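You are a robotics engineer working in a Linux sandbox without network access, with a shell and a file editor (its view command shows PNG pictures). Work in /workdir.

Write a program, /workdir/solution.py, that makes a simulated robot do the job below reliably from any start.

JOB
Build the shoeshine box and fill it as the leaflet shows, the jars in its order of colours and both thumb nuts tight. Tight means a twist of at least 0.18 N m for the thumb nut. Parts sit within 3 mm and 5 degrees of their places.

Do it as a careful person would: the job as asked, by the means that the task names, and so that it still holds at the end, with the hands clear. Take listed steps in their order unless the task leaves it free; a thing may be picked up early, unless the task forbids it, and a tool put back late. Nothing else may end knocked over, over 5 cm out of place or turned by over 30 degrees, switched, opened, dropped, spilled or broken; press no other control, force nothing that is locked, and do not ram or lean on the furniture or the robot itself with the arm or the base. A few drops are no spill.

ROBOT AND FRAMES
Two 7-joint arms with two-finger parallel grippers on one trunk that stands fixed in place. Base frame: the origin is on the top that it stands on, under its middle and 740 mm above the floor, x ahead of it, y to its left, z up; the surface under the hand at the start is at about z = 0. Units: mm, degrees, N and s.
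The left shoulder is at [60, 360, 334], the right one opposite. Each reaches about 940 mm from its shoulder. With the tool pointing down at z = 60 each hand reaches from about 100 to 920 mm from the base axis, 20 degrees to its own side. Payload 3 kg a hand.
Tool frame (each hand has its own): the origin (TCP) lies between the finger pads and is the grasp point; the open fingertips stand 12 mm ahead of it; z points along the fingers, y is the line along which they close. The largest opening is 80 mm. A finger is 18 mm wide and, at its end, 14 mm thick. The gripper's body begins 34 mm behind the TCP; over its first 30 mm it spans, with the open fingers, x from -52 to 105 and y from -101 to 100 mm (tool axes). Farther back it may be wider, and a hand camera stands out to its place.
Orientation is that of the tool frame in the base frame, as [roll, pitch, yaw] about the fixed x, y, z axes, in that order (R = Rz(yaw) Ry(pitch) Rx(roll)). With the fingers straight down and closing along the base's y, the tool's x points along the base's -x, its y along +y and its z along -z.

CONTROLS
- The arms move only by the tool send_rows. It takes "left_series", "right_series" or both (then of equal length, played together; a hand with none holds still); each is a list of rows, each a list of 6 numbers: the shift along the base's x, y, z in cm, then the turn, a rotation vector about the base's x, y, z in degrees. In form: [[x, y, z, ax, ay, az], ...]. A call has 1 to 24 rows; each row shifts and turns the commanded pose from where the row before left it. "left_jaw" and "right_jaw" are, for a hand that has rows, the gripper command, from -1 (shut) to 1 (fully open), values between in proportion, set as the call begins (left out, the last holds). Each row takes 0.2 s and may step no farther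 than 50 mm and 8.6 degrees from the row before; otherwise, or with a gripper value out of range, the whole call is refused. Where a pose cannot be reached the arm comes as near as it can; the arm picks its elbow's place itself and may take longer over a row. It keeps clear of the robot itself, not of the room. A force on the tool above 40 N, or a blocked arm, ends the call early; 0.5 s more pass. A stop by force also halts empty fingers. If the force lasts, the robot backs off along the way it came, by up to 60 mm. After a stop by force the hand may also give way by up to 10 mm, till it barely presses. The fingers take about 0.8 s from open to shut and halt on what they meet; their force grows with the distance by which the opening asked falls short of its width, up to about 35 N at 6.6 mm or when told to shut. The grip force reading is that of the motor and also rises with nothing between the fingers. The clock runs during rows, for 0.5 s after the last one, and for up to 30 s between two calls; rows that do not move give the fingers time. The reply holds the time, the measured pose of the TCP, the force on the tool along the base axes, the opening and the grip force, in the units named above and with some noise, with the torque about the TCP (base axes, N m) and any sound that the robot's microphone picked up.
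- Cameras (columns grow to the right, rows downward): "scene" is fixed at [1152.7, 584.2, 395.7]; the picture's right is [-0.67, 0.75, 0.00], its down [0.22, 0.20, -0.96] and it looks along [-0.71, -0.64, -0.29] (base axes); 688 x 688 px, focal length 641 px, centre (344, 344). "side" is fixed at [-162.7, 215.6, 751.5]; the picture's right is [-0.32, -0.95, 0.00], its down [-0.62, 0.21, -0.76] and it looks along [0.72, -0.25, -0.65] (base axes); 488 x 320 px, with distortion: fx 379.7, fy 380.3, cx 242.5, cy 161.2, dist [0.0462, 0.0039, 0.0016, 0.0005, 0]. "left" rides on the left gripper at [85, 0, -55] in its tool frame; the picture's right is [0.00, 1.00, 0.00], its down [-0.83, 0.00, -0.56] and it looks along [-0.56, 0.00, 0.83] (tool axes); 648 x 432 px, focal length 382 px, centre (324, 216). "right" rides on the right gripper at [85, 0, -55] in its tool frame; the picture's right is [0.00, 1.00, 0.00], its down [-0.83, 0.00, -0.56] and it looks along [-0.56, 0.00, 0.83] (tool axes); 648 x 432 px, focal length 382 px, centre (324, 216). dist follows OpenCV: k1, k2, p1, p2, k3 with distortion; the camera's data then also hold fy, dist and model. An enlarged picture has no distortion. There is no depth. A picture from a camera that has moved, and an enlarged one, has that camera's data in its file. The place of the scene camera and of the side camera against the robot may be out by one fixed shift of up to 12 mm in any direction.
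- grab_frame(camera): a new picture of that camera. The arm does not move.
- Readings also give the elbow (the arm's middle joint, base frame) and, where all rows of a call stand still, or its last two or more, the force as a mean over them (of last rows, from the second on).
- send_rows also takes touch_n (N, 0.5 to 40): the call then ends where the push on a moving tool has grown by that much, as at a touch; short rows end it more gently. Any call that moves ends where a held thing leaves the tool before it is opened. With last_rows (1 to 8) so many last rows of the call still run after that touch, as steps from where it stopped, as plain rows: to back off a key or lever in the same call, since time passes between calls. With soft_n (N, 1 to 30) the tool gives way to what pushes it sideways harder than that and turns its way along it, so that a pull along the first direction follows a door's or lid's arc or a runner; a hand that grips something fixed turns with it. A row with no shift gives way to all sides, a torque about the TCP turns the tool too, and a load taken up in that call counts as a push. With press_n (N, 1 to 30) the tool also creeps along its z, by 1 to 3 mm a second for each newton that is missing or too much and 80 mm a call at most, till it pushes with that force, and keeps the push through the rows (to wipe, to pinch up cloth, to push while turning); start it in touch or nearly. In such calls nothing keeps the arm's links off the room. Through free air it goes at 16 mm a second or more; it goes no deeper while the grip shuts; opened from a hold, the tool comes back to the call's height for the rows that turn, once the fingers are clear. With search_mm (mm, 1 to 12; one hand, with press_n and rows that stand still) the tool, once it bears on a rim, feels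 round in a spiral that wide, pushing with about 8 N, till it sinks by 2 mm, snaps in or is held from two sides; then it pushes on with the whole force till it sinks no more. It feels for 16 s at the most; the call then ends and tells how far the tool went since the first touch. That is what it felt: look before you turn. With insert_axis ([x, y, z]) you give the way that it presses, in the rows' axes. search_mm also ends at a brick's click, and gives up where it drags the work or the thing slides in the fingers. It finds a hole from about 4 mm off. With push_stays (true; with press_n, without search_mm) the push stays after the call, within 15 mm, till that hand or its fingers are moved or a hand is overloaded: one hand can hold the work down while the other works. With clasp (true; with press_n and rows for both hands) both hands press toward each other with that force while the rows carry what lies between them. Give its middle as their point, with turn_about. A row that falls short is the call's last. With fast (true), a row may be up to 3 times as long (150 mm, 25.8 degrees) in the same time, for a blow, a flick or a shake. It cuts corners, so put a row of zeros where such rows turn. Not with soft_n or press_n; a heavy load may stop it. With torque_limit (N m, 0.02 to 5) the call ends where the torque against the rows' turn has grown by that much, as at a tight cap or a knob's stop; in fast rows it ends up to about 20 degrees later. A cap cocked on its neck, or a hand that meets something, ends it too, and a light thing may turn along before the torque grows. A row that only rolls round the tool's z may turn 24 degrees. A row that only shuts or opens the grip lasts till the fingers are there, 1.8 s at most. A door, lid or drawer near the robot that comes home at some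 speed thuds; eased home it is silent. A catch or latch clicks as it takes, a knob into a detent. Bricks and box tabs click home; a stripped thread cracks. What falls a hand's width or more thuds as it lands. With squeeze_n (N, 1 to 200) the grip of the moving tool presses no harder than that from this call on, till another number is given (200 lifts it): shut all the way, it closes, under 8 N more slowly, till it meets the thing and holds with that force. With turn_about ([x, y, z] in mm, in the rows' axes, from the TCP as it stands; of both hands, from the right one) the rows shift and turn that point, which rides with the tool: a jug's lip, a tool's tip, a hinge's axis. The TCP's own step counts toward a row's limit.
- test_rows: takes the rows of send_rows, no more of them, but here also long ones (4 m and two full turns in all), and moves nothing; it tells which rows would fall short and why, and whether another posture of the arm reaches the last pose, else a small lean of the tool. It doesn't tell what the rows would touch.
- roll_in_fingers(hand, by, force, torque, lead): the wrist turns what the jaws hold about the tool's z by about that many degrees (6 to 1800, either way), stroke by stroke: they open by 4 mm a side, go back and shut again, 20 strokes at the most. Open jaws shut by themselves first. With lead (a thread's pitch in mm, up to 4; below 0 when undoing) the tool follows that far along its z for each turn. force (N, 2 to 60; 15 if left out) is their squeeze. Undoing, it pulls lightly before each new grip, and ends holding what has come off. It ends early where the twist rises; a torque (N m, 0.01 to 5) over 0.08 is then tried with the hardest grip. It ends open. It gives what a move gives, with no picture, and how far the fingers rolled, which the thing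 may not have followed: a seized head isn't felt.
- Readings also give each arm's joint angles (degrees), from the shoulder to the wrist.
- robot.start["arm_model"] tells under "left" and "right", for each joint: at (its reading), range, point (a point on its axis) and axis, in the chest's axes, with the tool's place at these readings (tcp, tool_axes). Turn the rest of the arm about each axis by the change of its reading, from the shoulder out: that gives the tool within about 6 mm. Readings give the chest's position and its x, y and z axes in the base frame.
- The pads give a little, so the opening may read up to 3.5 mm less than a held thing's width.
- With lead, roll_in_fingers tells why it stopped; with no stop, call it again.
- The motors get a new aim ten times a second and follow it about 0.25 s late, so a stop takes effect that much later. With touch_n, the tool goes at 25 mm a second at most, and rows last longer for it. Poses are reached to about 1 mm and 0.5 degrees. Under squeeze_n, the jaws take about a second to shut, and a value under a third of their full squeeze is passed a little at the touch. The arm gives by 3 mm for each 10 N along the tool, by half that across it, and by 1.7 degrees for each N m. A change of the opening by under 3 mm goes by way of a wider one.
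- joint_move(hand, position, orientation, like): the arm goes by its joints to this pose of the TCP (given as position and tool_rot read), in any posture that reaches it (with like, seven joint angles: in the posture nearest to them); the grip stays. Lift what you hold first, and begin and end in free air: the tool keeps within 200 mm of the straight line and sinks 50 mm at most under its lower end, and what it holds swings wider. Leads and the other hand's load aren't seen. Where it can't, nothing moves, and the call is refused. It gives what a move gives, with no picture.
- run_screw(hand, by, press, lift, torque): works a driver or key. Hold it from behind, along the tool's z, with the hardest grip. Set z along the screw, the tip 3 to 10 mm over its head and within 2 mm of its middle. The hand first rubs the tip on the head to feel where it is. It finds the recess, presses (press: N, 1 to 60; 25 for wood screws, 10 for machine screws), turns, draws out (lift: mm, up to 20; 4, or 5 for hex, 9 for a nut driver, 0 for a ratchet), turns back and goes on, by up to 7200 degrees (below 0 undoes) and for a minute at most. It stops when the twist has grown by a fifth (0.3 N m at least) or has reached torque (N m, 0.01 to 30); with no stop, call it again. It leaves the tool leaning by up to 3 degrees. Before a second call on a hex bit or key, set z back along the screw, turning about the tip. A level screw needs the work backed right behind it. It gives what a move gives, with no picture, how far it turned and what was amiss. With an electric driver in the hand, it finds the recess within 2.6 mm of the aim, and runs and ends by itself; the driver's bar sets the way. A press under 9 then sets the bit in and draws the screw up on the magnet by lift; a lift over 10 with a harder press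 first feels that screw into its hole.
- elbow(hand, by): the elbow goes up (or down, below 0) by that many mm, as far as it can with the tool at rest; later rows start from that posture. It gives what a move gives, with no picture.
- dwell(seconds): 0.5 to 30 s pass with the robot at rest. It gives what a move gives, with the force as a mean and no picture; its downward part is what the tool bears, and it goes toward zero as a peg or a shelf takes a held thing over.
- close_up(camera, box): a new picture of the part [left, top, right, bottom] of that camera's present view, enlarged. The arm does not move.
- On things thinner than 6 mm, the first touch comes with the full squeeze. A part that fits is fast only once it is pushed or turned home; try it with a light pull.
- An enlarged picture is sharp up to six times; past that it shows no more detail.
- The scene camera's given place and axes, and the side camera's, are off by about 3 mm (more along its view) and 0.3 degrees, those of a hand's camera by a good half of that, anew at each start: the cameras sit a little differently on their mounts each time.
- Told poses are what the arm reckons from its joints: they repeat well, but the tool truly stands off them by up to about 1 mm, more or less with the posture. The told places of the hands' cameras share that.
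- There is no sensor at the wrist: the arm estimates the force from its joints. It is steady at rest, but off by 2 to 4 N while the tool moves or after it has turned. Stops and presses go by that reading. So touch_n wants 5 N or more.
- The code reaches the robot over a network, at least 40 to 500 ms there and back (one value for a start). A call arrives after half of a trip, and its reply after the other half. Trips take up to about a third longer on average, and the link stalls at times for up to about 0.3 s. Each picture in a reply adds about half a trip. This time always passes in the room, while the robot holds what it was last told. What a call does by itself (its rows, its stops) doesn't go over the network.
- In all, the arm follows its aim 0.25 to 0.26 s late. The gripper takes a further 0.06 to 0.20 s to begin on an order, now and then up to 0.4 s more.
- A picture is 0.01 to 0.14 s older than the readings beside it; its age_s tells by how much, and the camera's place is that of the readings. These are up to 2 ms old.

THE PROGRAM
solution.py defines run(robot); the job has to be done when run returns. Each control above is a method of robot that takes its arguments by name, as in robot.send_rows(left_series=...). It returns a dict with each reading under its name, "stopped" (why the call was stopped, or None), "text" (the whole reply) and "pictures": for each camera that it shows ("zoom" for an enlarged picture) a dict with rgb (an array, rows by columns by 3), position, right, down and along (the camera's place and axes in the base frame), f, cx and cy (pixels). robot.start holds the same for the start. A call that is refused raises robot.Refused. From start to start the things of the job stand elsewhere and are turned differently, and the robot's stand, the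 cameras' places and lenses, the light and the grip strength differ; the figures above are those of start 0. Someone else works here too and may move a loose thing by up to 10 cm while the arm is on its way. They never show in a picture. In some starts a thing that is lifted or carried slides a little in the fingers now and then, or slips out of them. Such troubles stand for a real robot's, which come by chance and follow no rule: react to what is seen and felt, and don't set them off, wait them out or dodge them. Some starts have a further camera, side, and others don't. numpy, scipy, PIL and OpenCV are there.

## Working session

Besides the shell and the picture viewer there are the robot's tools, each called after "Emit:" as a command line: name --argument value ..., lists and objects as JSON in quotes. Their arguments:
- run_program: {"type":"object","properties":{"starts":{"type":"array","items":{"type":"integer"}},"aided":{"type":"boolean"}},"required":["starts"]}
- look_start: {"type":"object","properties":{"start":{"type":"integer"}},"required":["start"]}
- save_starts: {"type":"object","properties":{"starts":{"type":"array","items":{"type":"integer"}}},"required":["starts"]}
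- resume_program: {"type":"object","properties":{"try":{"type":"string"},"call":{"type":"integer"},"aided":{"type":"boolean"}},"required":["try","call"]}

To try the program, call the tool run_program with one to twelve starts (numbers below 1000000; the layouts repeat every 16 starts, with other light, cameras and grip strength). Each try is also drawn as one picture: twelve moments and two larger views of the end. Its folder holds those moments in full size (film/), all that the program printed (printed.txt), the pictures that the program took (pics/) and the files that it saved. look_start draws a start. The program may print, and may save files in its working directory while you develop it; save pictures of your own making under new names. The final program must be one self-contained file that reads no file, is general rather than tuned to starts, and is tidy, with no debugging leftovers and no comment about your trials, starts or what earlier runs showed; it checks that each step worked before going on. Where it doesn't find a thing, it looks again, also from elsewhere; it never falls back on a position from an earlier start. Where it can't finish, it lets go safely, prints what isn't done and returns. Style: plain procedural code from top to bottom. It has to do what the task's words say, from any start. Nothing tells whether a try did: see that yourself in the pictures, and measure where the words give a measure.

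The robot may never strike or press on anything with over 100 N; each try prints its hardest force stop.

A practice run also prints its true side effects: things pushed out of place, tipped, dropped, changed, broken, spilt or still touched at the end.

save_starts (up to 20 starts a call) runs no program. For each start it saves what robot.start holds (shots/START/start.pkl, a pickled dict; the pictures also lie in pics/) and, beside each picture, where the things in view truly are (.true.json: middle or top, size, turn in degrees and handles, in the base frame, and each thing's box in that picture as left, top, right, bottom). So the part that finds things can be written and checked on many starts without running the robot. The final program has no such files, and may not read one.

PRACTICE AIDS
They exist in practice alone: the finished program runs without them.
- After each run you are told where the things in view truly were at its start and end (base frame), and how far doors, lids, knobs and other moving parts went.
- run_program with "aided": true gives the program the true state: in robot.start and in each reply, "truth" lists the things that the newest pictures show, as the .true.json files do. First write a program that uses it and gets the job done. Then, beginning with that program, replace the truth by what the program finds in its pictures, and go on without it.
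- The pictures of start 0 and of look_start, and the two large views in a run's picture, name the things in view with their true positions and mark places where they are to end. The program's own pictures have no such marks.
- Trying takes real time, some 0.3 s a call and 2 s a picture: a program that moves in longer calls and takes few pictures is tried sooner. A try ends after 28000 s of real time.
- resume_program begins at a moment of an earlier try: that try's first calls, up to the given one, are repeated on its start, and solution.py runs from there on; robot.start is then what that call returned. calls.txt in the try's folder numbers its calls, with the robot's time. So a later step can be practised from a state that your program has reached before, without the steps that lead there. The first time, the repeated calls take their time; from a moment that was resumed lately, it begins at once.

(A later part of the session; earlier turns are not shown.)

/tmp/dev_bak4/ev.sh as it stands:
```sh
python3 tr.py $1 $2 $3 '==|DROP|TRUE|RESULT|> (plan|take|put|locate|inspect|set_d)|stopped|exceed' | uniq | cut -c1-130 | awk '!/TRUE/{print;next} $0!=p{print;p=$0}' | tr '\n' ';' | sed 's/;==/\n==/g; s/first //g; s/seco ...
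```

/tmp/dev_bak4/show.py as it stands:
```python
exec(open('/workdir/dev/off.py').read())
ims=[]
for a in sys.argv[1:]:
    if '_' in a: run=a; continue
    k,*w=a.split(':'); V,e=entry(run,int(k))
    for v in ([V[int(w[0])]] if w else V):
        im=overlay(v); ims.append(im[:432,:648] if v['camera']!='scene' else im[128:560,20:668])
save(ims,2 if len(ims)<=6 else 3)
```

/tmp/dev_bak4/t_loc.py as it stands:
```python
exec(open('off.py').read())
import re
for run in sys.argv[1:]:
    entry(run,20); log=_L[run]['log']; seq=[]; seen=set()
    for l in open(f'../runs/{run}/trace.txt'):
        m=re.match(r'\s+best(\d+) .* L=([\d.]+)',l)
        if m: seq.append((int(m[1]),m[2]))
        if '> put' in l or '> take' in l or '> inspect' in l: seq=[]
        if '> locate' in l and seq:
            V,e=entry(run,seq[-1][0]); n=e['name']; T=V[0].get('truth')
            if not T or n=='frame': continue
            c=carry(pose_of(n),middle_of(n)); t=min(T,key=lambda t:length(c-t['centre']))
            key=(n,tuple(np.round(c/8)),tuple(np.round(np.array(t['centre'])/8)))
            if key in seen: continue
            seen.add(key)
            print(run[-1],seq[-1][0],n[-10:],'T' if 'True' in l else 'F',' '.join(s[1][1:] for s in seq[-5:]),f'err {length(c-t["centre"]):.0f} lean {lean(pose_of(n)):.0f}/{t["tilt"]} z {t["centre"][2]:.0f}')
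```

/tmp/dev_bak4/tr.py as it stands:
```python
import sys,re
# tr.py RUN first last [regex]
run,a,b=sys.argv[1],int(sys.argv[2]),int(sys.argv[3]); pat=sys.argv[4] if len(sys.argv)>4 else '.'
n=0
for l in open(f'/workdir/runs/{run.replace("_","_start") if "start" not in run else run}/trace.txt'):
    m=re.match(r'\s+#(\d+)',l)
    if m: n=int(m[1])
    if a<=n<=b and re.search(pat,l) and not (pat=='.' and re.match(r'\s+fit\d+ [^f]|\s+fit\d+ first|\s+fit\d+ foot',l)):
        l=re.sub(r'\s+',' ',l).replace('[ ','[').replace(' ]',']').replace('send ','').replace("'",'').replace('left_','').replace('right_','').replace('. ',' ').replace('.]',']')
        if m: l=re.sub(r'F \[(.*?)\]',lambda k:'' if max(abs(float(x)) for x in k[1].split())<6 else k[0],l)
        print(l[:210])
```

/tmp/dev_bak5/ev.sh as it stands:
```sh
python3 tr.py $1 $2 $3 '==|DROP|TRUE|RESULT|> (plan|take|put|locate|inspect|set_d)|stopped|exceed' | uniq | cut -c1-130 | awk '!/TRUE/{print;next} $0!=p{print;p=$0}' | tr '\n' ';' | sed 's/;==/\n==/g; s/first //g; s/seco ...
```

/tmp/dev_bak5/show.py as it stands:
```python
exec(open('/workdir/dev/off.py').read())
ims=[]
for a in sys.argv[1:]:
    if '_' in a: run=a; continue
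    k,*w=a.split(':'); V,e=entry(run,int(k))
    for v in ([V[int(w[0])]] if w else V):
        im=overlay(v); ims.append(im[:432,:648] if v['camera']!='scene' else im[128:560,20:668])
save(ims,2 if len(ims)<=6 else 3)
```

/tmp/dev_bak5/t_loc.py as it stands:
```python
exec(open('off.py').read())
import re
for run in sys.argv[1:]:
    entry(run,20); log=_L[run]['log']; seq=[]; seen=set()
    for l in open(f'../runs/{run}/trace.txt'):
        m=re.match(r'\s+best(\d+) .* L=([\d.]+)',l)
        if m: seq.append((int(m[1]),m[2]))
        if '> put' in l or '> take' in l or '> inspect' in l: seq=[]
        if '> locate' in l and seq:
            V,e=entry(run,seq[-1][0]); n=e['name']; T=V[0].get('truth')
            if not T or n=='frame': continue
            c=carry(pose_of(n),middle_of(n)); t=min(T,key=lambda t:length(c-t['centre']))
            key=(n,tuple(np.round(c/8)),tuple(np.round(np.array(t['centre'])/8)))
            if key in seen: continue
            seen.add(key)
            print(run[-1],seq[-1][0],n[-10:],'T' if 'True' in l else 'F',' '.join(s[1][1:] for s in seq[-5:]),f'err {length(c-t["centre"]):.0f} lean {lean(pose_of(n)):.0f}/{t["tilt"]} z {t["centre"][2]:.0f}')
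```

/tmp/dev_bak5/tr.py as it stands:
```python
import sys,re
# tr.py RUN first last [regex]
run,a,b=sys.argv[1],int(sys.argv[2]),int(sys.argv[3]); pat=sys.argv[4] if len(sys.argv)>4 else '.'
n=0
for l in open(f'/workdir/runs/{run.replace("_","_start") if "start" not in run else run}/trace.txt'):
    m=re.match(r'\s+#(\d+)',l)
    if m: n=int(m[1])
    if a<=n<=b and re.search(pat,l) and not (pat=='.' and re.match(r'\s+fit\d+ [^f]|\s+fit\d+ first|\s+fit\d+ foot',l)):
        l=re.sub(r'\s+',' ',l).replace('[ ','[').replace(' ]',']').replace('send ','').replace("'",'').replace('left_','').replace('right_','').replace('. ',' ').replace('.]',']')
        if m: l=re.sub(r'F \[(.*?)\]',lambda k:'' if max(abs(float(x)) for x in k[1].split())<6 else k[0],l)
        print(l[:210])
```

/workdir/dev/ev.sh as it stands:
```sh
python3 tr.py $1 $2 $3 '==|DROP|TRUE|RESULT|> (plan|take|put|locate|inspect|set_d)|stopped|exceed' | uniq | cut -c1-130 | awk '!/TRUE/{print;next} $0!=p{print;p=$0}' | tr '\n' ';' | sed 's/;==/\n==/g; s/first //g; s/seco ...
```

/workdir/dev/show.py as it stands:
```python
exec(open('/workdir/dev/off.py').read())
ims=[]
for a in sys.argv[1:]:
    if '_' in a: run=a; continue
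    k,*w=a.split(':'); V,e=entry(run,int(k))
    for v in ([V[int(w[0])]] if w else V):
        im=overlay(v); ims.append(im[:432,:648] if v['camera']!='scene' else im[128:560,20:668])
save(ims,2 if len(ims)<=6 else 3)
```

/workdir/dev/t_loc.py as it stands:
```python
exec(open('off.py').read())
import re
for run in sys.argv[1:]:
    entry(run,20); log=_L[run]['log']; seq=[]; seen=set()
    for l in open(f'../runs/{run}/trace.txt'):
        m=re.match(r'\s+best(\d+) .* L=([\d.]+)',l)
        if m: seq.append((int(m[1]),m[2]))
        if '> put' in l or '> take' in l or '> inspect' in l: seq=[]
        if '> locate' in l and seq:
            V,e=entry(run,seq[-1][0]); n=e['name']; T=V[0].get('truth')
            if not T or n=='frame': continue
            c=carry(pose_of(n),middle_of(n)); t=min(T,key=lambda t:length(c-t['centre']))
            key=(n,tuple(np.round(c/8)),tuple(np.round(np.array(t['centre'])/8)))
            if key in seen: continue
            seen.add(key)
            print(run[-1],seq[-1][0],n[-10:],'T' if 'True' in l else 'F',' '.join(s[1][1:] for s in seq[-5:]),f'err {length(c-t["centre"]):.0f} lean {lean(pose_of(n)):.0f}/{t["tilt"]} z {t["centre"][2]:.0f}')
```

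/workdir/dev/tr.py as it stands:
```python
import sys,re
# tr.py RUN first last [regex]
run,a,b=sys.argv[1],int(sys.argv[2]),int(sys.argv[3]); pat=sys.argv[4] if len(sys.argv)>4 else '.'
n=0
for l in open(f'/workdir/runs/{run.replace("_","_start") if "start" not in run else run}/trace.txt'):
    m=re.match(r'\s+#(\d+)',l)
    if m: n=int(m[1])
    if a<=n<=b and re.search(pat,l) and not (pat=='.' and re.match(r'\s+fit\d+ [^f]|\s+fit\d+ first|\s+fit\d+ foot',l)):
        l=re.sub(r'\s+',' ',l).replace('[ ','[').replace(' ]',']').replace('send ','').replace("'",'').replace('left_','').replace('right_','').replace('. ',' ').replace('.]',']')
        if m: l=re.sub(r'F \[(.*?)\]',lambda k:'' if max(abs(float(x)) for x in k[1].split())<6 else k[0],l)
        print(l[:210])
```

Emit:
run_program --starts '[5,6,7,8]' --aided true

```text
start 5: the program ran to its end; ended at 2225 s after 952 calls; force stops 0; side effects: none; picture: runs/029_start5/film.png
truly, at the start (base frame, mm): shine box frame middle [500.0, -93.0, 81.0], turned 90.0 degrees; side panel middle [500.0, -403.0, 34.0], turned 90.0 degrees; end panel middle [412.0, -403.0, 70.0], turned 90.0 degrees; dauber middle [385.0, 272.0, 61.0], turned -90.0 degrees; side panel middle [456.0, -403.0, 34.0], turned 90.0 degrees; end panel middle [368.0, -403.0, 70.0], turned 90.0 degrees; dauber middle [385.0, 327.0, 61.0], turned -90.0 degrees; jar holder middle [637.0, 217.0, 17.0], turned 90.0 degrees; brush holder middle [551.0, 217.0, 17.0], turned 90.0 degrees; black shoe cream jar middle [468.0, 217.0, 33.0], turned -90.0 degrees; red shoe cream jar middle [468.0, 302.0, 33.0], turned -90.0 degrees; blue shoe cream jar middle [468.0, 132.0, 33.0], turned -90.0 degrees; buffing brush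 middle [385.0, 157.0, 29.0], turned 90.0 degrees; top bar middle [560.0, -403.0, 23.0], turned 90.0 degrees; footrest middle [637.0, -448.0, 28.0], turned 90.0 degrees; thumb nut middle [637.0, -341.0, 16.0], turned -90.0 degrees
truly, at the end (base frame, mm): shine box frame middle [504.0, -91.0, 81.0], turned 91.0 degrees; side panel middle [579.0, -89.0, 39.0], turned 91.0 degrees; end panel middle [502.0, 38.0, 75.0], turned 1.0 degrees; dauber middle [467.0, -6.0, 66.0], turned -134.0 degrees; side panel middle [429.0, -92.0, 39.0], turned 91.0 degrees; end panel middle [506.0, -220.0, 75.0], turned 1.0 degrees; dauber middle [470.0, -176.0, 66.0], turned 167.0 degrees; jar holder middle [541.0, -90.0, 22.0], turned 91.0 degrees; brush holder middle [468.0, -91.0, 22.0], turned 91.0 degrees; black shoe cream jar middle [542.0, -157.0, 38.0], turned -102.0 degrees; red shoe cream jar middle [541.0, -90.0, 38.0], turned -26.0 degrees; blue shoe cream jar middle [540.0, -23.0, 38.0], turned -101.0 degrees; buffing brush middle [468.0, -90.0, 34.0], turned 90.0 degrees; top bar middle [504.0, -91.0, 142.0], turned -89.0 degrees; footrest middle [609.0, -257.0, 16.0], turned 9.0 degrees; thumb nut middle [506.0, -203.0, 161.0], turned -89.0 degrees
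last: ['footrest'] top bar@462+; 1nut@663 FAIL; 2nut@696+; footrest@752 FAIL

start 6: the program ran to its end; ended at 1208 s after 643 calls; force stops 0; side effects: none; picture: runs/029_start6/film.png
truly, at the start (base frame, mm): shine box frame middle [500.0, -93.0, 81.0], turned 90.0 degrees; side panel middle [500.0, -403.0, 34.0], turned 90.0 degrees; end panel middle [412.0, -403.0, 70.0], turned 90.0 degrees; dauber middle [379.0, 270.0, 61.0], turned -91.0 degrees; side panel middle [456.0, -403.0, 34.0], turned 90.0 degrees; end panel middle [368.0, -403.0, 70.0], turned 90.0 degrees; dauber middle [380.0, 325.0, 61.0], turned -91.0 degrees; jar holder middle [631.0, 212.0, 17.0], turned 89.0 degrees; brush holder middle [545.0, 213.0, 17.0], turned 89.0 degrees; black shoe cream jar middle [462.0, 214.0, 33.0], turned -91.0 degrees; red shoe cream jar middle [463.0, 299.0, 33.0], turned -91.0 degrees; blue shoe cream jar middle [461.0, 129.0, 33.0], turned -91.0 degrees; buffing brush middle [378.0, 155.0, 29.0], turned 89.0 degrees; top bar middle [560.0, -403.0, 23.0], turned 90.0 degrees; footrest middle [637.0, -448.0, 28.0], turned 90.0 degrees; thumb nut middle [637.0, -341.0, 16.0], turned -90.0 degrees
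truly, at the end (base frame, mm): shine box frame middle [495.0, -88.0, 81.0], turned 94.0 degrees; side panel middle [570.0, -82.0, 39.0], turned 94.0 degrees; end panel middle [487.0, 41.0, 75.0], turned 4.0 degrees; dauber middle [454.0, -5.0, 66.0], turned -131.0 degrees; side panel middle [421.0, -93.0, 39.0], turned 94.0 degrees; end panel middle [505.0, -216.0, 75.0], turned 4.0 degrees; dauber middle [466.0, -175.0, 66.0], turned 154.0 degrees; jar holder middle [531.0, -86.0, 22.0], turned 94.0 degrees; brush holder middle [460.0, -90.0, 22.0], turned 94.0 degrees; black shoe cream jar middle [536.0, -154.0, 38.0], turned -97.0 degrees; red shoe cream jar middle [531.0, -86.0, 38.0], turned -23.0 degrees; blue shoe cream jar middle [526.0, -18.0, 38.0], turned -99.0 degrees; buffing brush middle [461.0, -89.0, 34.0], turned 94.0 degrees; top bar middle [496.0, -87.0, 142.0], turned 94.0 degrees; footrest middle [497.0, -87.0, 153.0], turned 94.0 degrees; thumb nut middle [504.0, -199.0, 161.0], turned -85.0 degrees
last: ['footrest'] top bar@469+; 1nut@521+; 2nut@573 FAIL; footrest@607+

start 7: the program ran to its end; ended at 1410 s after 721 calls; force stops 1, the hardest at 40 N; side effects: none; picture: runs/029_start7/film.png
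truly, at the start (base frame, mm): shine box frame middle [500.0, -93.0, 81.0], turned 90.0 degrees; side panel middle [500.0, -403.0, 34.0], turned 90.0 degrees; end panel middle [412.0, -403.0, 70.0], turned 90.0 degrees; dauber middle [375.0, 267.0, 61.0], turned -87.0 degrees; side panel middle [456.0, -403.0, 34.0], turned 90.0 degrees; end panel middle [368.0, -403.0, 70.0], turned 90.0 degrees; dauber middle [372.0, 322.0, 61.0], turned -87.0 degrees; jar holder middle [630.0, 225.0, 17.0], turned 93.0 degrees; brush holder middle [544.0, 221.0, 17.0], turned 93.0 degrees; black shoe cream jar middle [461.0, 217.0, 33.0], turned -87.0 degrees; red shoe cream jar middle [456.0, 302.0, 33.0], turned -87.0 degrees; blue shoe cream jar middle [465.0, 132.0, 33.0], turned -87.0 degrees; buffing brush middle [381.0, 153.0, 29.0], turned 93.0 degrees; top bar middle [560.0, -403.0, 23.0], turned 90.0 degrees; footrest middle [637.0, -448.0, 28.0], turned 90.0 degrees; thumb nut middle [637.0, -341.0, 16.0], turned -90.0 degrees
truly, at the end (base frame, mm): shine box frame middle [501.0, -94.0, 81.0], turned 90.0 degrees; side panel middle [576.0, -94.0, 39.0], turned 90.0 degrees; end panel middle [501.0, 34.0, 75.0], turned 0.0 degrees; dauber middle [464.0, -10.0, 66.0], turned -132.0 degrees; side panel middle [426.0, -95.0, 39.0], turned 90.0 degrees; end panel middle [501.0, -223.0, 75.0], turned 0.0 degrees; dauber middle [464.0, -180.0, 66.0], turned 165.0 degrees; jar holder middle [536.0, -95.0, 22.0], turned 90.0 degrees; brush holder middle [465.0, -95.0, 22.0], turned 90.0 degrees; black shoe cream jar middle [536.0, -163.0, 38.0], turned -98.0 degrees; red shoe cream jar middle [537.0, -95.0, 38.0], turned -147.0 degrees; blue shoe cream jar middle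 [537.0, -27.0, 38.0], turned -84.0 degrees; buffing brush middle [465.0, -95.0, 34.0], turned 90.0 degrees; top bar middle [500.0, -94.0, 142.0], turned 90.0 degrees; footrest middle [592.0, -316.0, 23.0], turned -94.0 degrees; thumb nut middle [501.0, -206.0, 161.0], turned -90.0 degrees
last: ['footrest'] top bar@449+; 1nut@506+; 2nut@654+; footrest@703 FAIL

start 8: the program ran to its end; ended at 1051 s after 626 calls; force stops 0; side effects: none; picture: runs/029_start8/film.png
truly, at the start (base frame, mm): shine box frame middle [492.0, -89.0, 81.0], turned 88.0 degrees; side panel middle [498.0, -452.0, 34.0], turned 89.0 degrees; end panel middle [410.0, -450.0, 70.0], turned 89.0 degrees; dauber middle [384.0, 275.0, 61.0], turned -91.0 degrees; side panel middle [454.0, -451.0, 34.0], turned 89.0 degrees; end panel middle [366.0, -449.0, 70.0], turned 89.0 degrees; dauber middle [385.0, 330.0, 61.0], turned -91.0 degrees; jar holder middle [635.0, 215.0, 17.0], turned 89.0 degrees; brush holder middle [549.0, 217.0, 17.0], turned 89.0 degrees; black shoe cream jar middle [466.0, 219.0, 33.0], turned -91.0 degrees; red shoe cream jar middle [467.0, 304.0, 33.0], turned -91.0 degrees; blue shoe cream jar middle [464.0, 134.0, 33.0], turned -91.0 degrees; buffing brush middle [381.0, 160.0, 29.0], turned 89.0 degrees; top bar middle [558.0, -453.0, 23.0], turned 89.0 degrees; footrest middle [634.0, -499.0, 28.0], turned 89.0 degrees; thumb nut middle [636.0, -392.0, 16.0], turned -91.0 degrees
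truly, at the end (base frame, mm): shine box frame middle [494.0, -89.0, 81.0], turned 87.0 degrees; side panel middle [569.0, -94.0, 39.0], turned 87.0 degrees; end panel middle [501.0, 40.0, 75.0], turned -3.0 degrees; dauber middle [455.0, -172.0, 66.0], turned 162.0 degrees; side panel middle [419.0, -87.0, 39.0], turned 88.0 degrees; end panel middle [489.0, -218.0, 75.0], turned -3.0 degrees; dauber middle [462.0, -3.0, 66.0], turned -139.0 degrees; jar holder middle [530.0, -91.0, 22.0], turned 87.0 degrees; brush holder middle [458.0, -87.0, 22.0], turned 88.0 degrees; black shoe cream jar middle [526.0, -160.0, 38.0], turned -106.0 degrees; red shoe cream jar middle [530.0, -92.0, 38.0], turned -31.0 degrees; blue shoe cream jar middle [534.0, -24.0, 38.0], turned -89.0 degrees; buffing brush middle [459.0, -88.0, 34.0], turned 88.0 degrees; top bar middle [494.0, -89.0, 142.0], turned 87.0 degrees; footrest middle [495.0, -89.0, 153.0], turned 88.0 degrees; thumb nut middle [499.0, 23.0, 161.0], turned -93.0 degrees
last: ['footrest'] top bar@417+; 1nut@468+; 2nut@541+; footrest@589+
```

```bash
cd /workdir/dev; export OMP_NUM_THREADS=1 OPENBLAS_NUM_THREADS=1; sed -i 's/|stopped|exceed//' ev.sh; for s in 5 6 7 8; do sh ev.sh 029_$s 400 2000 | sed 's/(T, T)\[[^]]*\]/ok/g; s/RESULT[^;]*;//g' | grep "^==" | grep -v "side p"; done;  python3 t_loc.py 029_start5 029_start6 029_start7 029_start8 | grep -v "err [0-3] "
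```

```text
== top bar after call 447; plan right grip 1; take=T;DROP top bar at [530.9 -227.7 208]; put=F; TRUE [([685, -294, 17], -18, 17)]; locate=T; plan right grip 0; take=T; put=F; set_down=None; TRUE [([561, -469, 23], -91, 0)]; locate=T; plan right grip 0; take=T; put=T; inspect=ok;RESULT [top bar, 462, T] 
== nut after call 648; plan right grip 0; take=T;DROP nut at [605.1 -212 197.4]; put=F; TRUE [([638, -341, 16], -90, 0)]; locate=T; plan right NONE; plan left NONE;RESULT [nut, 663, F] 
== nut after call 681; plan right grip 0; take=T;DROP nut at [581.7 -283.6 197.2]; put=F; TRUE [([596, -301, 16], -90, 0)]; locate=T; plan right grip 0; take=T; put=T; inspect=ok;RESULT [nut, 696, T] 
== footrest after call 738; plan right grip 1; take=T;DROP footrest at [557.7 -254 211.4]; put=F; TRUE [([609, -257, 16], 9, 27)]; locate=T; plan right grip 1; take=F; locate=T; plan right grip 1; take=F; locate=T; plan right grip 1; take=F; locate=T; plan right grip 1; take=F; locate=T; plan right grip 1; take=F; locate=T; plan right grip 1; take=F; locate=T; plan right grip 1; take=F; locate=T;
== top bar after call 455; plan right grip 1; take=T;DROP top bar at [559.8 -383.7 99.4]; put=F; TRUE [([559, -403, 23], 90, 0)]; locate=T; plan right grip 1; take=T; put=T; inspect=ok;RESULT [top bar, 469, T] 
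== nut after call 507; plan right grip 0; take=T;DROP nut at [631.1 -276.6 196]; put=F; TRUE [([637, -341, 16], -90, 0)]; locate=T; plan right grip 0; take=T; put=T; inspect=ok;RESULT [nut, 521, T] 
== nut after call 557; plan right grip 0; take=T;DROP nut at [503.9 -198.6 193.1]; put=F; TRUE [([504, -199, 161], -85, 0)]; locate=T; plan right NONE; plan left NONE;RESULT [nut, 573, F] 
== footrest after call 591; plan right grip 1; take=T;DROP footrest at [566.9 -284.9 194.3]; put=F; TRUE [([577, -307, 25], 91, 0)]; locate=T; plan right grip 1; take=T; put=T; inspect=ok;
== top bar after call 434; plan right grip 1; take=T;DROP top bar at [543.9 -299.4 204.8]; put=F; TRUE [([554, -376, 23], 90, 0)]; locate=T; plan right grip 0; take=T; put=T; inspect=ok;RESULT [top bar, 449, T] 
== nut after call 492; plan right grip 0; take=T;DROP nut at [590.1 -183.1 195.1]; put=F; TRUE [([637, -341, 16], -90, 0)]; locate=T; plan right grip 0; take=F; locate=T; plan right grip 16; take=F; locate=T; plan right grip 22; take=F; locate=T; plan right grip 16; take=F; locate=T; plan right grip 16; take=F; locate=T; plan right grip 0; take=F; locate=T; plan right grip 22; take=T; put=T; inspect=ok;RESULT [nut, 506, T] 
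== nut after call 641; plan right grip 0; take=T;DROP nut at [636.8 -341.3 94.7]; put=F; TRUE [([636, -341, 16], -89, 0)]; locate=T; plan right grip 0; take=T; put=T; inspect=ok;RESULT [nut, 654, T] 
== footrest after call 689; plan right grip 1; take=T;DROP footrest at [556.4 -256.9 209.7]; put=F; TRUE [([592, -316, 23], -94, 42)]; locate=T; plan right NONE; plan left NONE;
== top bar after call 402; plan right grip 1; take=T;DROP top bar at [558.2 -433.5 204.2]; put=F; TRUE [([559, -453, 23], 89, 0)]; locate=T; plan right grip 1; take=T; put=T; inspect=ok;RESULT [top bar, 417, T] 
== nut after call 451; plan right grip 0; take=T;DROP nut at [500.6 23.3 188.5]; put=F; TRUE [([499, 23, 161], -93, 0)]; locate=T; plan left grip 0; inspect=ok;RESULT [nut, 468, T] 
== nut after call 525; plan right grip 0; take=T;DROP nut at [585.5 -291.6 195.8]; put=F; locate=T; plan right grip 0; take=T; put=T; inspect=ok;RESULT [nut, 541, T] 
== footrest after call 574; plan right grip 1; take=T;DROP footrest at [633.7 -518 138.9]; put=F; TRUE [([634, -500, 28], 89, 0)]; locate=T; plan right grip 1; take=T; put=T; inspect=ok;
5 270 top bar T .36 .49 .50 .47 .46 err 69 lean 17/17 z 17
5 385 first nut T .26 .55 .55 .51 .43 err 139 lean 82/0 z 16
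6 283 first nut T .69 err 52 lean 0/0 z 16
6 312 second nut T .00 .90 .93 .93 .93 err 145 lean 69/0 z 161
7 275 first nut T .90 err 99 lean 0/0 z 16
7 279 first nut T .82 err 99 lean 0/0 z 16
7 287 first nut T .84 err 99 lean 0/0 z 16
8 288 second nut T .78 err 388 lean 0/0 z 161
```

```bash
cd /workdir/dev; export OMP_NUM_THREADS=1; f() { python3 tr.py $@ | grep -v "fit[0-9]" | sed 's/ E[-0-9]* J[-0-9]*//; s/stopped in row//' | cut -c1-120; }; f 029_5 768 780; echo; f 029_7 512 530;  f 029_7 530 625 'best|touch|force'; echo; f 029_6 573 592 best; python3 show.py 029_start5 385:0 029_start6 312:0 029_start7 275:0 276:1
```

```text
 #770 1551s r9 {jaw: 0.3} [588.7 -229.7 218.6] [155.5 -1.4 -171.2]  w 52.0 
 #772 1554s r5 [594.8 -281.4 218.6] [155.4 -1.4 -171.1]  w 52.0 
 #773 1556s r10 [595.6 -281 63.4] [155.4 -1.6 -171]  w 52.0 
 best422 footrest on None L=0.44 d[-1.6 0.8 0.7 2 0.5 -0.2] at [607 -251 3] lean 27 
 #775 1561s r13 {touch_n: 10} [594 -273.6 41.3] [153.3 -1.6 -171.2]  w 51.3  11 (right hand) touch 
 #776 1562s r2 {jaw: 0.3} [593.9 -273.5 41.3] [153.4 -1.6 -171.2]  w 51.3 
 #777 1564s r6 [593.1 -272.3 86.5] [153.4 -2.1 -171.3]  w 52.0 
 > take(right,footrest)=False 
 #780 1567s r8 [592.7 -272.3 325.3] [153.5 -1.9 -171]  w 52.0 

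 #513 984s r1 [671.7 -222.1 326] [170 -41.3 -173.7]  w 80.0 stops so far: 1, the hardest at 40 N 
 #514 985s r6 {jaw: 1.0} [671.6 -222.2 326.2] [170 -41.4 -173.7]  w 80.0 right hand out of reach, approached as far as t
 #515 986s join r0 {position: [671.6, -222.2, 326.2], orientation: [170.0, -41.4, -173.7], like: [23.1, 60.9, 0.0, 25.5,
 TRUE [([637.0, -341.0, 16.0], -90.0, 0)] 
 best275 first nut on None L=0.90 d[40.3 53.7 -174.1 -0.3 -0 141.7] at [616 -245 6] lean 0 
 > locate(first nut)=True 
 > plan right grip 0 in 0.3s 
 #518 991s r9 {jaw: -0.05} [611.9 -204.9 326.2] [-180 -0.1 -174.1]  w 37.8 stops so far: 1, the hardest at 40 N 
 #519 993s join r0 {position: [611.9, -204.9, 326.2], orientation: [-180.0, -0.1, -174.1], like: [16.2, 5.1, 0.0, 113.4,
 #521 995s r5 [615.8 -244.9 326.6] [-179.8 0.2 -174]  w 37.8 stops so far: 1, the hardest at 40 N 
 #522 999s r15 [615.9 -244.5 68.3] [179.9 -0.3 -174.1]  w 37.8 stops so far: 1, the hardest at 40 N 
 best276 first nut on None L=0.29 d[6.1 1.7 -0.3 -0 0.1 3.5] at [610 -245 9] lean 0 
 > take(right,first nut)=False 
 #526 1003s r9 [616 -245 325.2] [179.9 -0.3 -174]  w 37.8 stops so far: 1, the hardest at 40 N 
 #527 1007s r14 {jaw: 1.0} [662.3 -247.4 324.6] [169.8 -28 -94.9]  w 80.0 stops so far: 1, the hardest at 40 N 
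 #530 1008s r1 [662.1 -247.5 326] [169.9 -28 -95]  w 80.0 stops so far: 1, the hardest at 40 N 
 best277 first nut on None L=0.83 d[-5.3 -1.5 -3.6 0.1 0 -177.4] at [615 -244 5] lean 0 
 best278 first nut on None L=0.27 d[0.6 -0.2 0.2 -0 0 2.4] at [615 -245 9] lean 0 
 best279 first nut on None L=0.82 d[-0.5 1 -5.9 -0 -0 60.3] at [616 -244 3] lean 0 
 best280 first nut on None L=0.82 d[-0.8 0.5 -4.2 0.9 6 1.8] at [617 -245 -1] lean 6 
 #554 1056s r14 {touch_n: 10} [618.3 -243.6 22.8] [-177 -29.5 -165.5]  w 38.3 stops so far: 1, the hardest at 40 N  14 (
 best281 first nut on None L=0.80 d[0.9 -0.3 4.6 -9.2 1.2 175] at [615 -244 3] lean 0 
 best282 first nut on None L=0.67 d[0.4 -0.4 -3.5 0 0.4 2.2] at [615 -245 -0] lean 0 
 #572 1090s r14 {touch_n: 10} [617.2 -247 23.7] [-180 25.5 -46.1]  w 37.8 stops so far: 1, the hardest at 40 N  14 (righ
 best283 first nut on None L=0.84 d[-0.3 0.7 4.8 -0.2 -0.4 58.1] at [616 -244 5] lean 0 
 best284 first nut on None L=0.84 d[-0.2 -0.2 -4.7 0.1 0.2 1.1] at [616 -244 0] lean 0 
 #591 1128s r14 {touch_n: 10} [618.8 -243.8 23.8] [179.9 25.3 13.2]  w 37.8 stops so far: 1, the hardest at 40 N  14 (ri
 best285 first nut on None L=0.82 d[0.2 0.2 5.1 -0.1 -0.2 -0.3] at [616 -244 5] lean 0 
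 best286 first nut on None L=0.37 d[1.1 0.3 0 0 0 1.4] at [615 -243 9] lean 0 
 best287 first nut on None L=0.84 d[-0.7 -0.2 -3.9 0 -0 -122.2] at [615 -244 5] lean 0 
 best288 first nut on None L=0.53 d[0.4 0.5 -0.4 0.1 0 1.8] at [615 -244 9] lean 0 
 #625 1190s r13 {touch_n: 10} [618.8 -245.7 24.4] [180 -35.2 163.2]  w 38.4 stops so far: 1, the hardest at 40 N 
 best289 first nut on None L=0.56 d[1.1 0.7 -0.2 -0 0.1 -1.3] at [614 -244 8] lean 0 

 best308 second nut on None L=0.00 d[0 0 0 0 -0 -0] at [504 -199 178] lean 0 
 best309 second nut on None L=0.90 d[4.8 -23 -161.2 68.3 -16.4 -21.5] at [482 -194 16] lean 70 
 best310 second nut on None L=0.93 d[0.1 -0.1 0.1 -0.3 2.6 1.3] at [482 -193 16] lean 70 
 best311 second nut on None L=0.93 d[-0.1 -0.1 0.1 -0.4 1.3 0.7] at [482 -193 16] lean 69 
 best312 second nut on None L=0.93 d[-0 -0.1 0.1 -0.5 0.8 0.3] at [482 -193 16] lean 69 
```

View /workdir/pics/a.png

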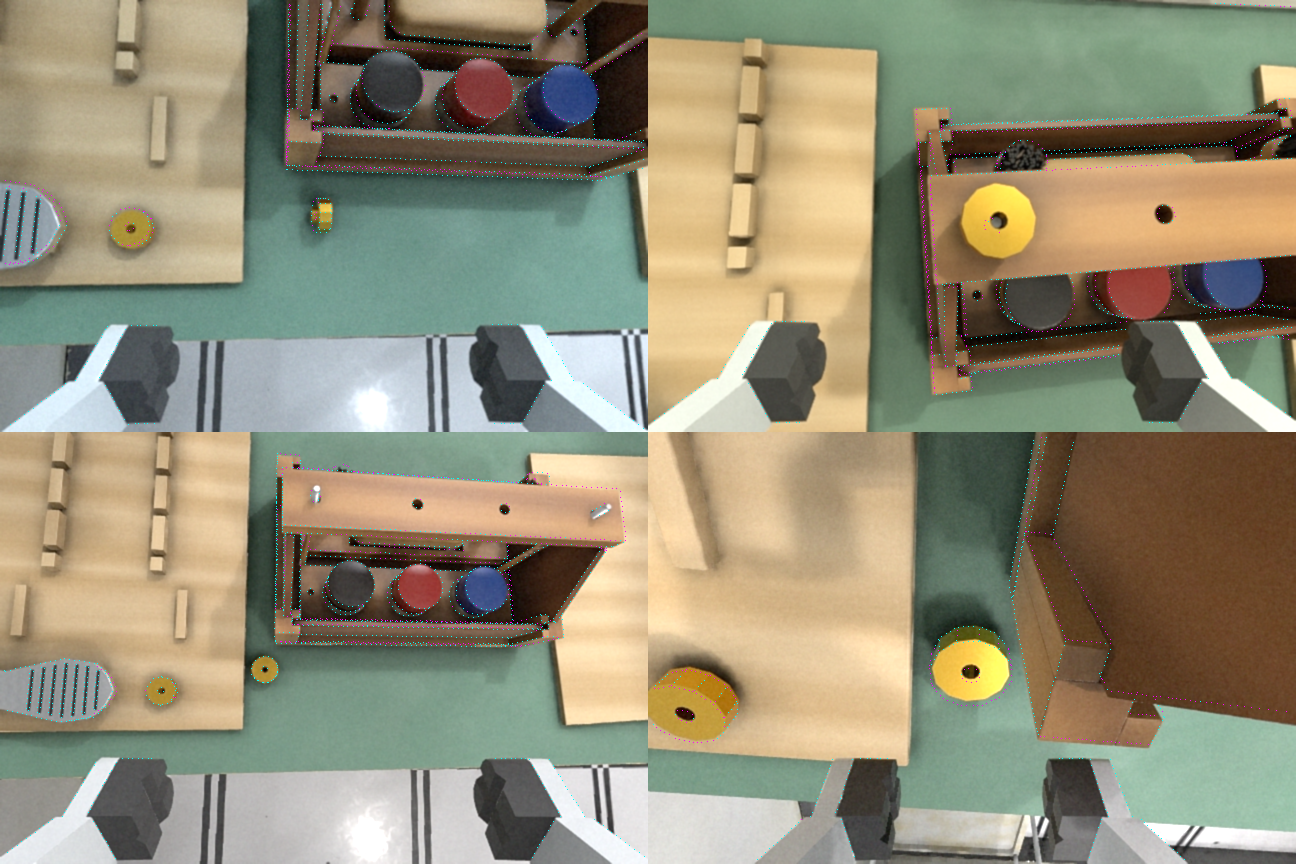

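```bash
cd /workdir/dev; ls -la; cat mk.sh; wc -l p*.py
```

```text
total 220
drwxr-xr-x 3 agent agent  4096 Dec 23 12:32 .
drwxr-xr-x 7 agent agent  4096 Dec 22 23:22 ..
-rw-r--r-- 1 agent agent   976 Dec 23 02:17 conv.py
-rw-r--r-- 1 agent agent  1464 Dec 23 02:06 dbg.py
-rw-r--r-- 1 agent agent   352 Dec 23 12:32 ev.sh
-rw-r--r-- 1 agent agent  5160 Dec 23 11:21 hook.py
-rw-r--r-- 1 agent agent  1470 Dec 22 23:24 meas.py
-rwxr-xr-x 1 agent agent   371 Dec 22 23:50 mk.sh
-rw-r--r-- 1 agent agent  3396 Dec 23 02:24 off.py
drwxr-xr-x 2 agent agent  4096 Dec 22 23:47 old
-rw-r--r-- 1 agent agent  4811 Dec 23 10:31 p1_shapes.py
-rw-r--r-- 1 agent agent  4844 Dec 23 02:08 p1b_models.py
-rw-r--r-- 1 agent agent 11054 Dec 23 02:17 p2_fit.py
-rw-r--r-- 1 agent agent  7644 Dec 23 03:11 p3_find.py
-rw-r--r-- 1 agent agent  7942 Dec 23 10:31 p4_move.py
-rw-r--r-- 1 agent agent 31740 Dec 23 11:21 p5_job.py
-rw-r--r-- 1 agent agent   478 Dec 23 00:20 rep.py
-rw-r--r-- 1 agent agent   323 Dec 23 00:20 show.py
-rw-r--r-- 1 agent agent   880 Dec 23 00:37 t2.py
-rw-r--r-- 1 agent agent  1457 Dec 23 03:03 t_acc.py
-rw-r--r-- 1 agent agent   708 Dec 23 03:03 t_accs.py
-rw-r--r-- 1 agent agent   761 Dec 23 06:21 t_bias.py
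-rw-r--r-- 1 agent agent  1236 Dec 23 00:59 t_brush.py
-rw-r--r-- 1 agent agent  1532 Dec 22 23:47 t_col.py
-rw-r--r-- 1 agent agent   845 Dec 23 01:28 t_daub.py
-rw-r--r-- 1 agent agent  2205 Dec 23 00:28 t_find.py
-rw-r--r-- 1 agent agent  1021 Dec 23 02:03 t_hyp.py
-rw-r--r-- 1 agent agent   586 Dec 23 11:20 t_j.py
-rw-r--r-- 1 agent agent   929 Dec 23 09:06 t_loc.py
-rw-r--r-- 1 agent agent  1290 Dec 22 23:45 t_mount.py
-rw-r--r-- 1 agent agent   998 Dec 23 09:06 t_plan.py
-rw-r--r-- 1 agent agent  1337 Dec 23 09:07 t_replan.py
-rw-r--r-- 1 agent agent  1487 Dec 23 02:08 t_replay.py
-rw-r--r-- 1 agent agent   682 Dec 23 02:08 t_sum.py
-rw-r--r-- 1 agent agent   736 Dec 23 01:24 tr.py
-rw-r--r-- 1 agent agent   466 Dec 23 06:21 tw.py
-rw-r--r-- 1 agent agent   255 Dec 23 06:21 tw.sh
-rw-r--r-- 1 agent agent  1074 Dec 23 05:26 x1.py
-rw-r--r-- 1 agent agent  1945 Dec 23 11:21 x_drop.py
-rw-r--r-- 1 agent agent    43 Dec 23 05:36 x_short.py
#!/bin/sh
# mk.sh [extra files]: dev build;  mk.sh final: clean build
cd /workdir/dev
if [ "$1" = final ]; then cat p1_shapes.py p1b_models.py p2_fit.py p3_find.py p4_move.py p5_job.py > ../solution.py
else cat p1_shapes.py p1b_models.py p2_fit.py p3_find.py p4_move.py p5_job.py hook.py "$@" > ../solution.py; fi
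cd ..; python3 -c "import solution" ; rm -rf __pycache__
  133 p1_shapes.py
   86 p1b_models.py
  225 p2_fit.py
  143 p3_find.py
  189 p4_move.py
  662 p5_job.py
 1438 total
```

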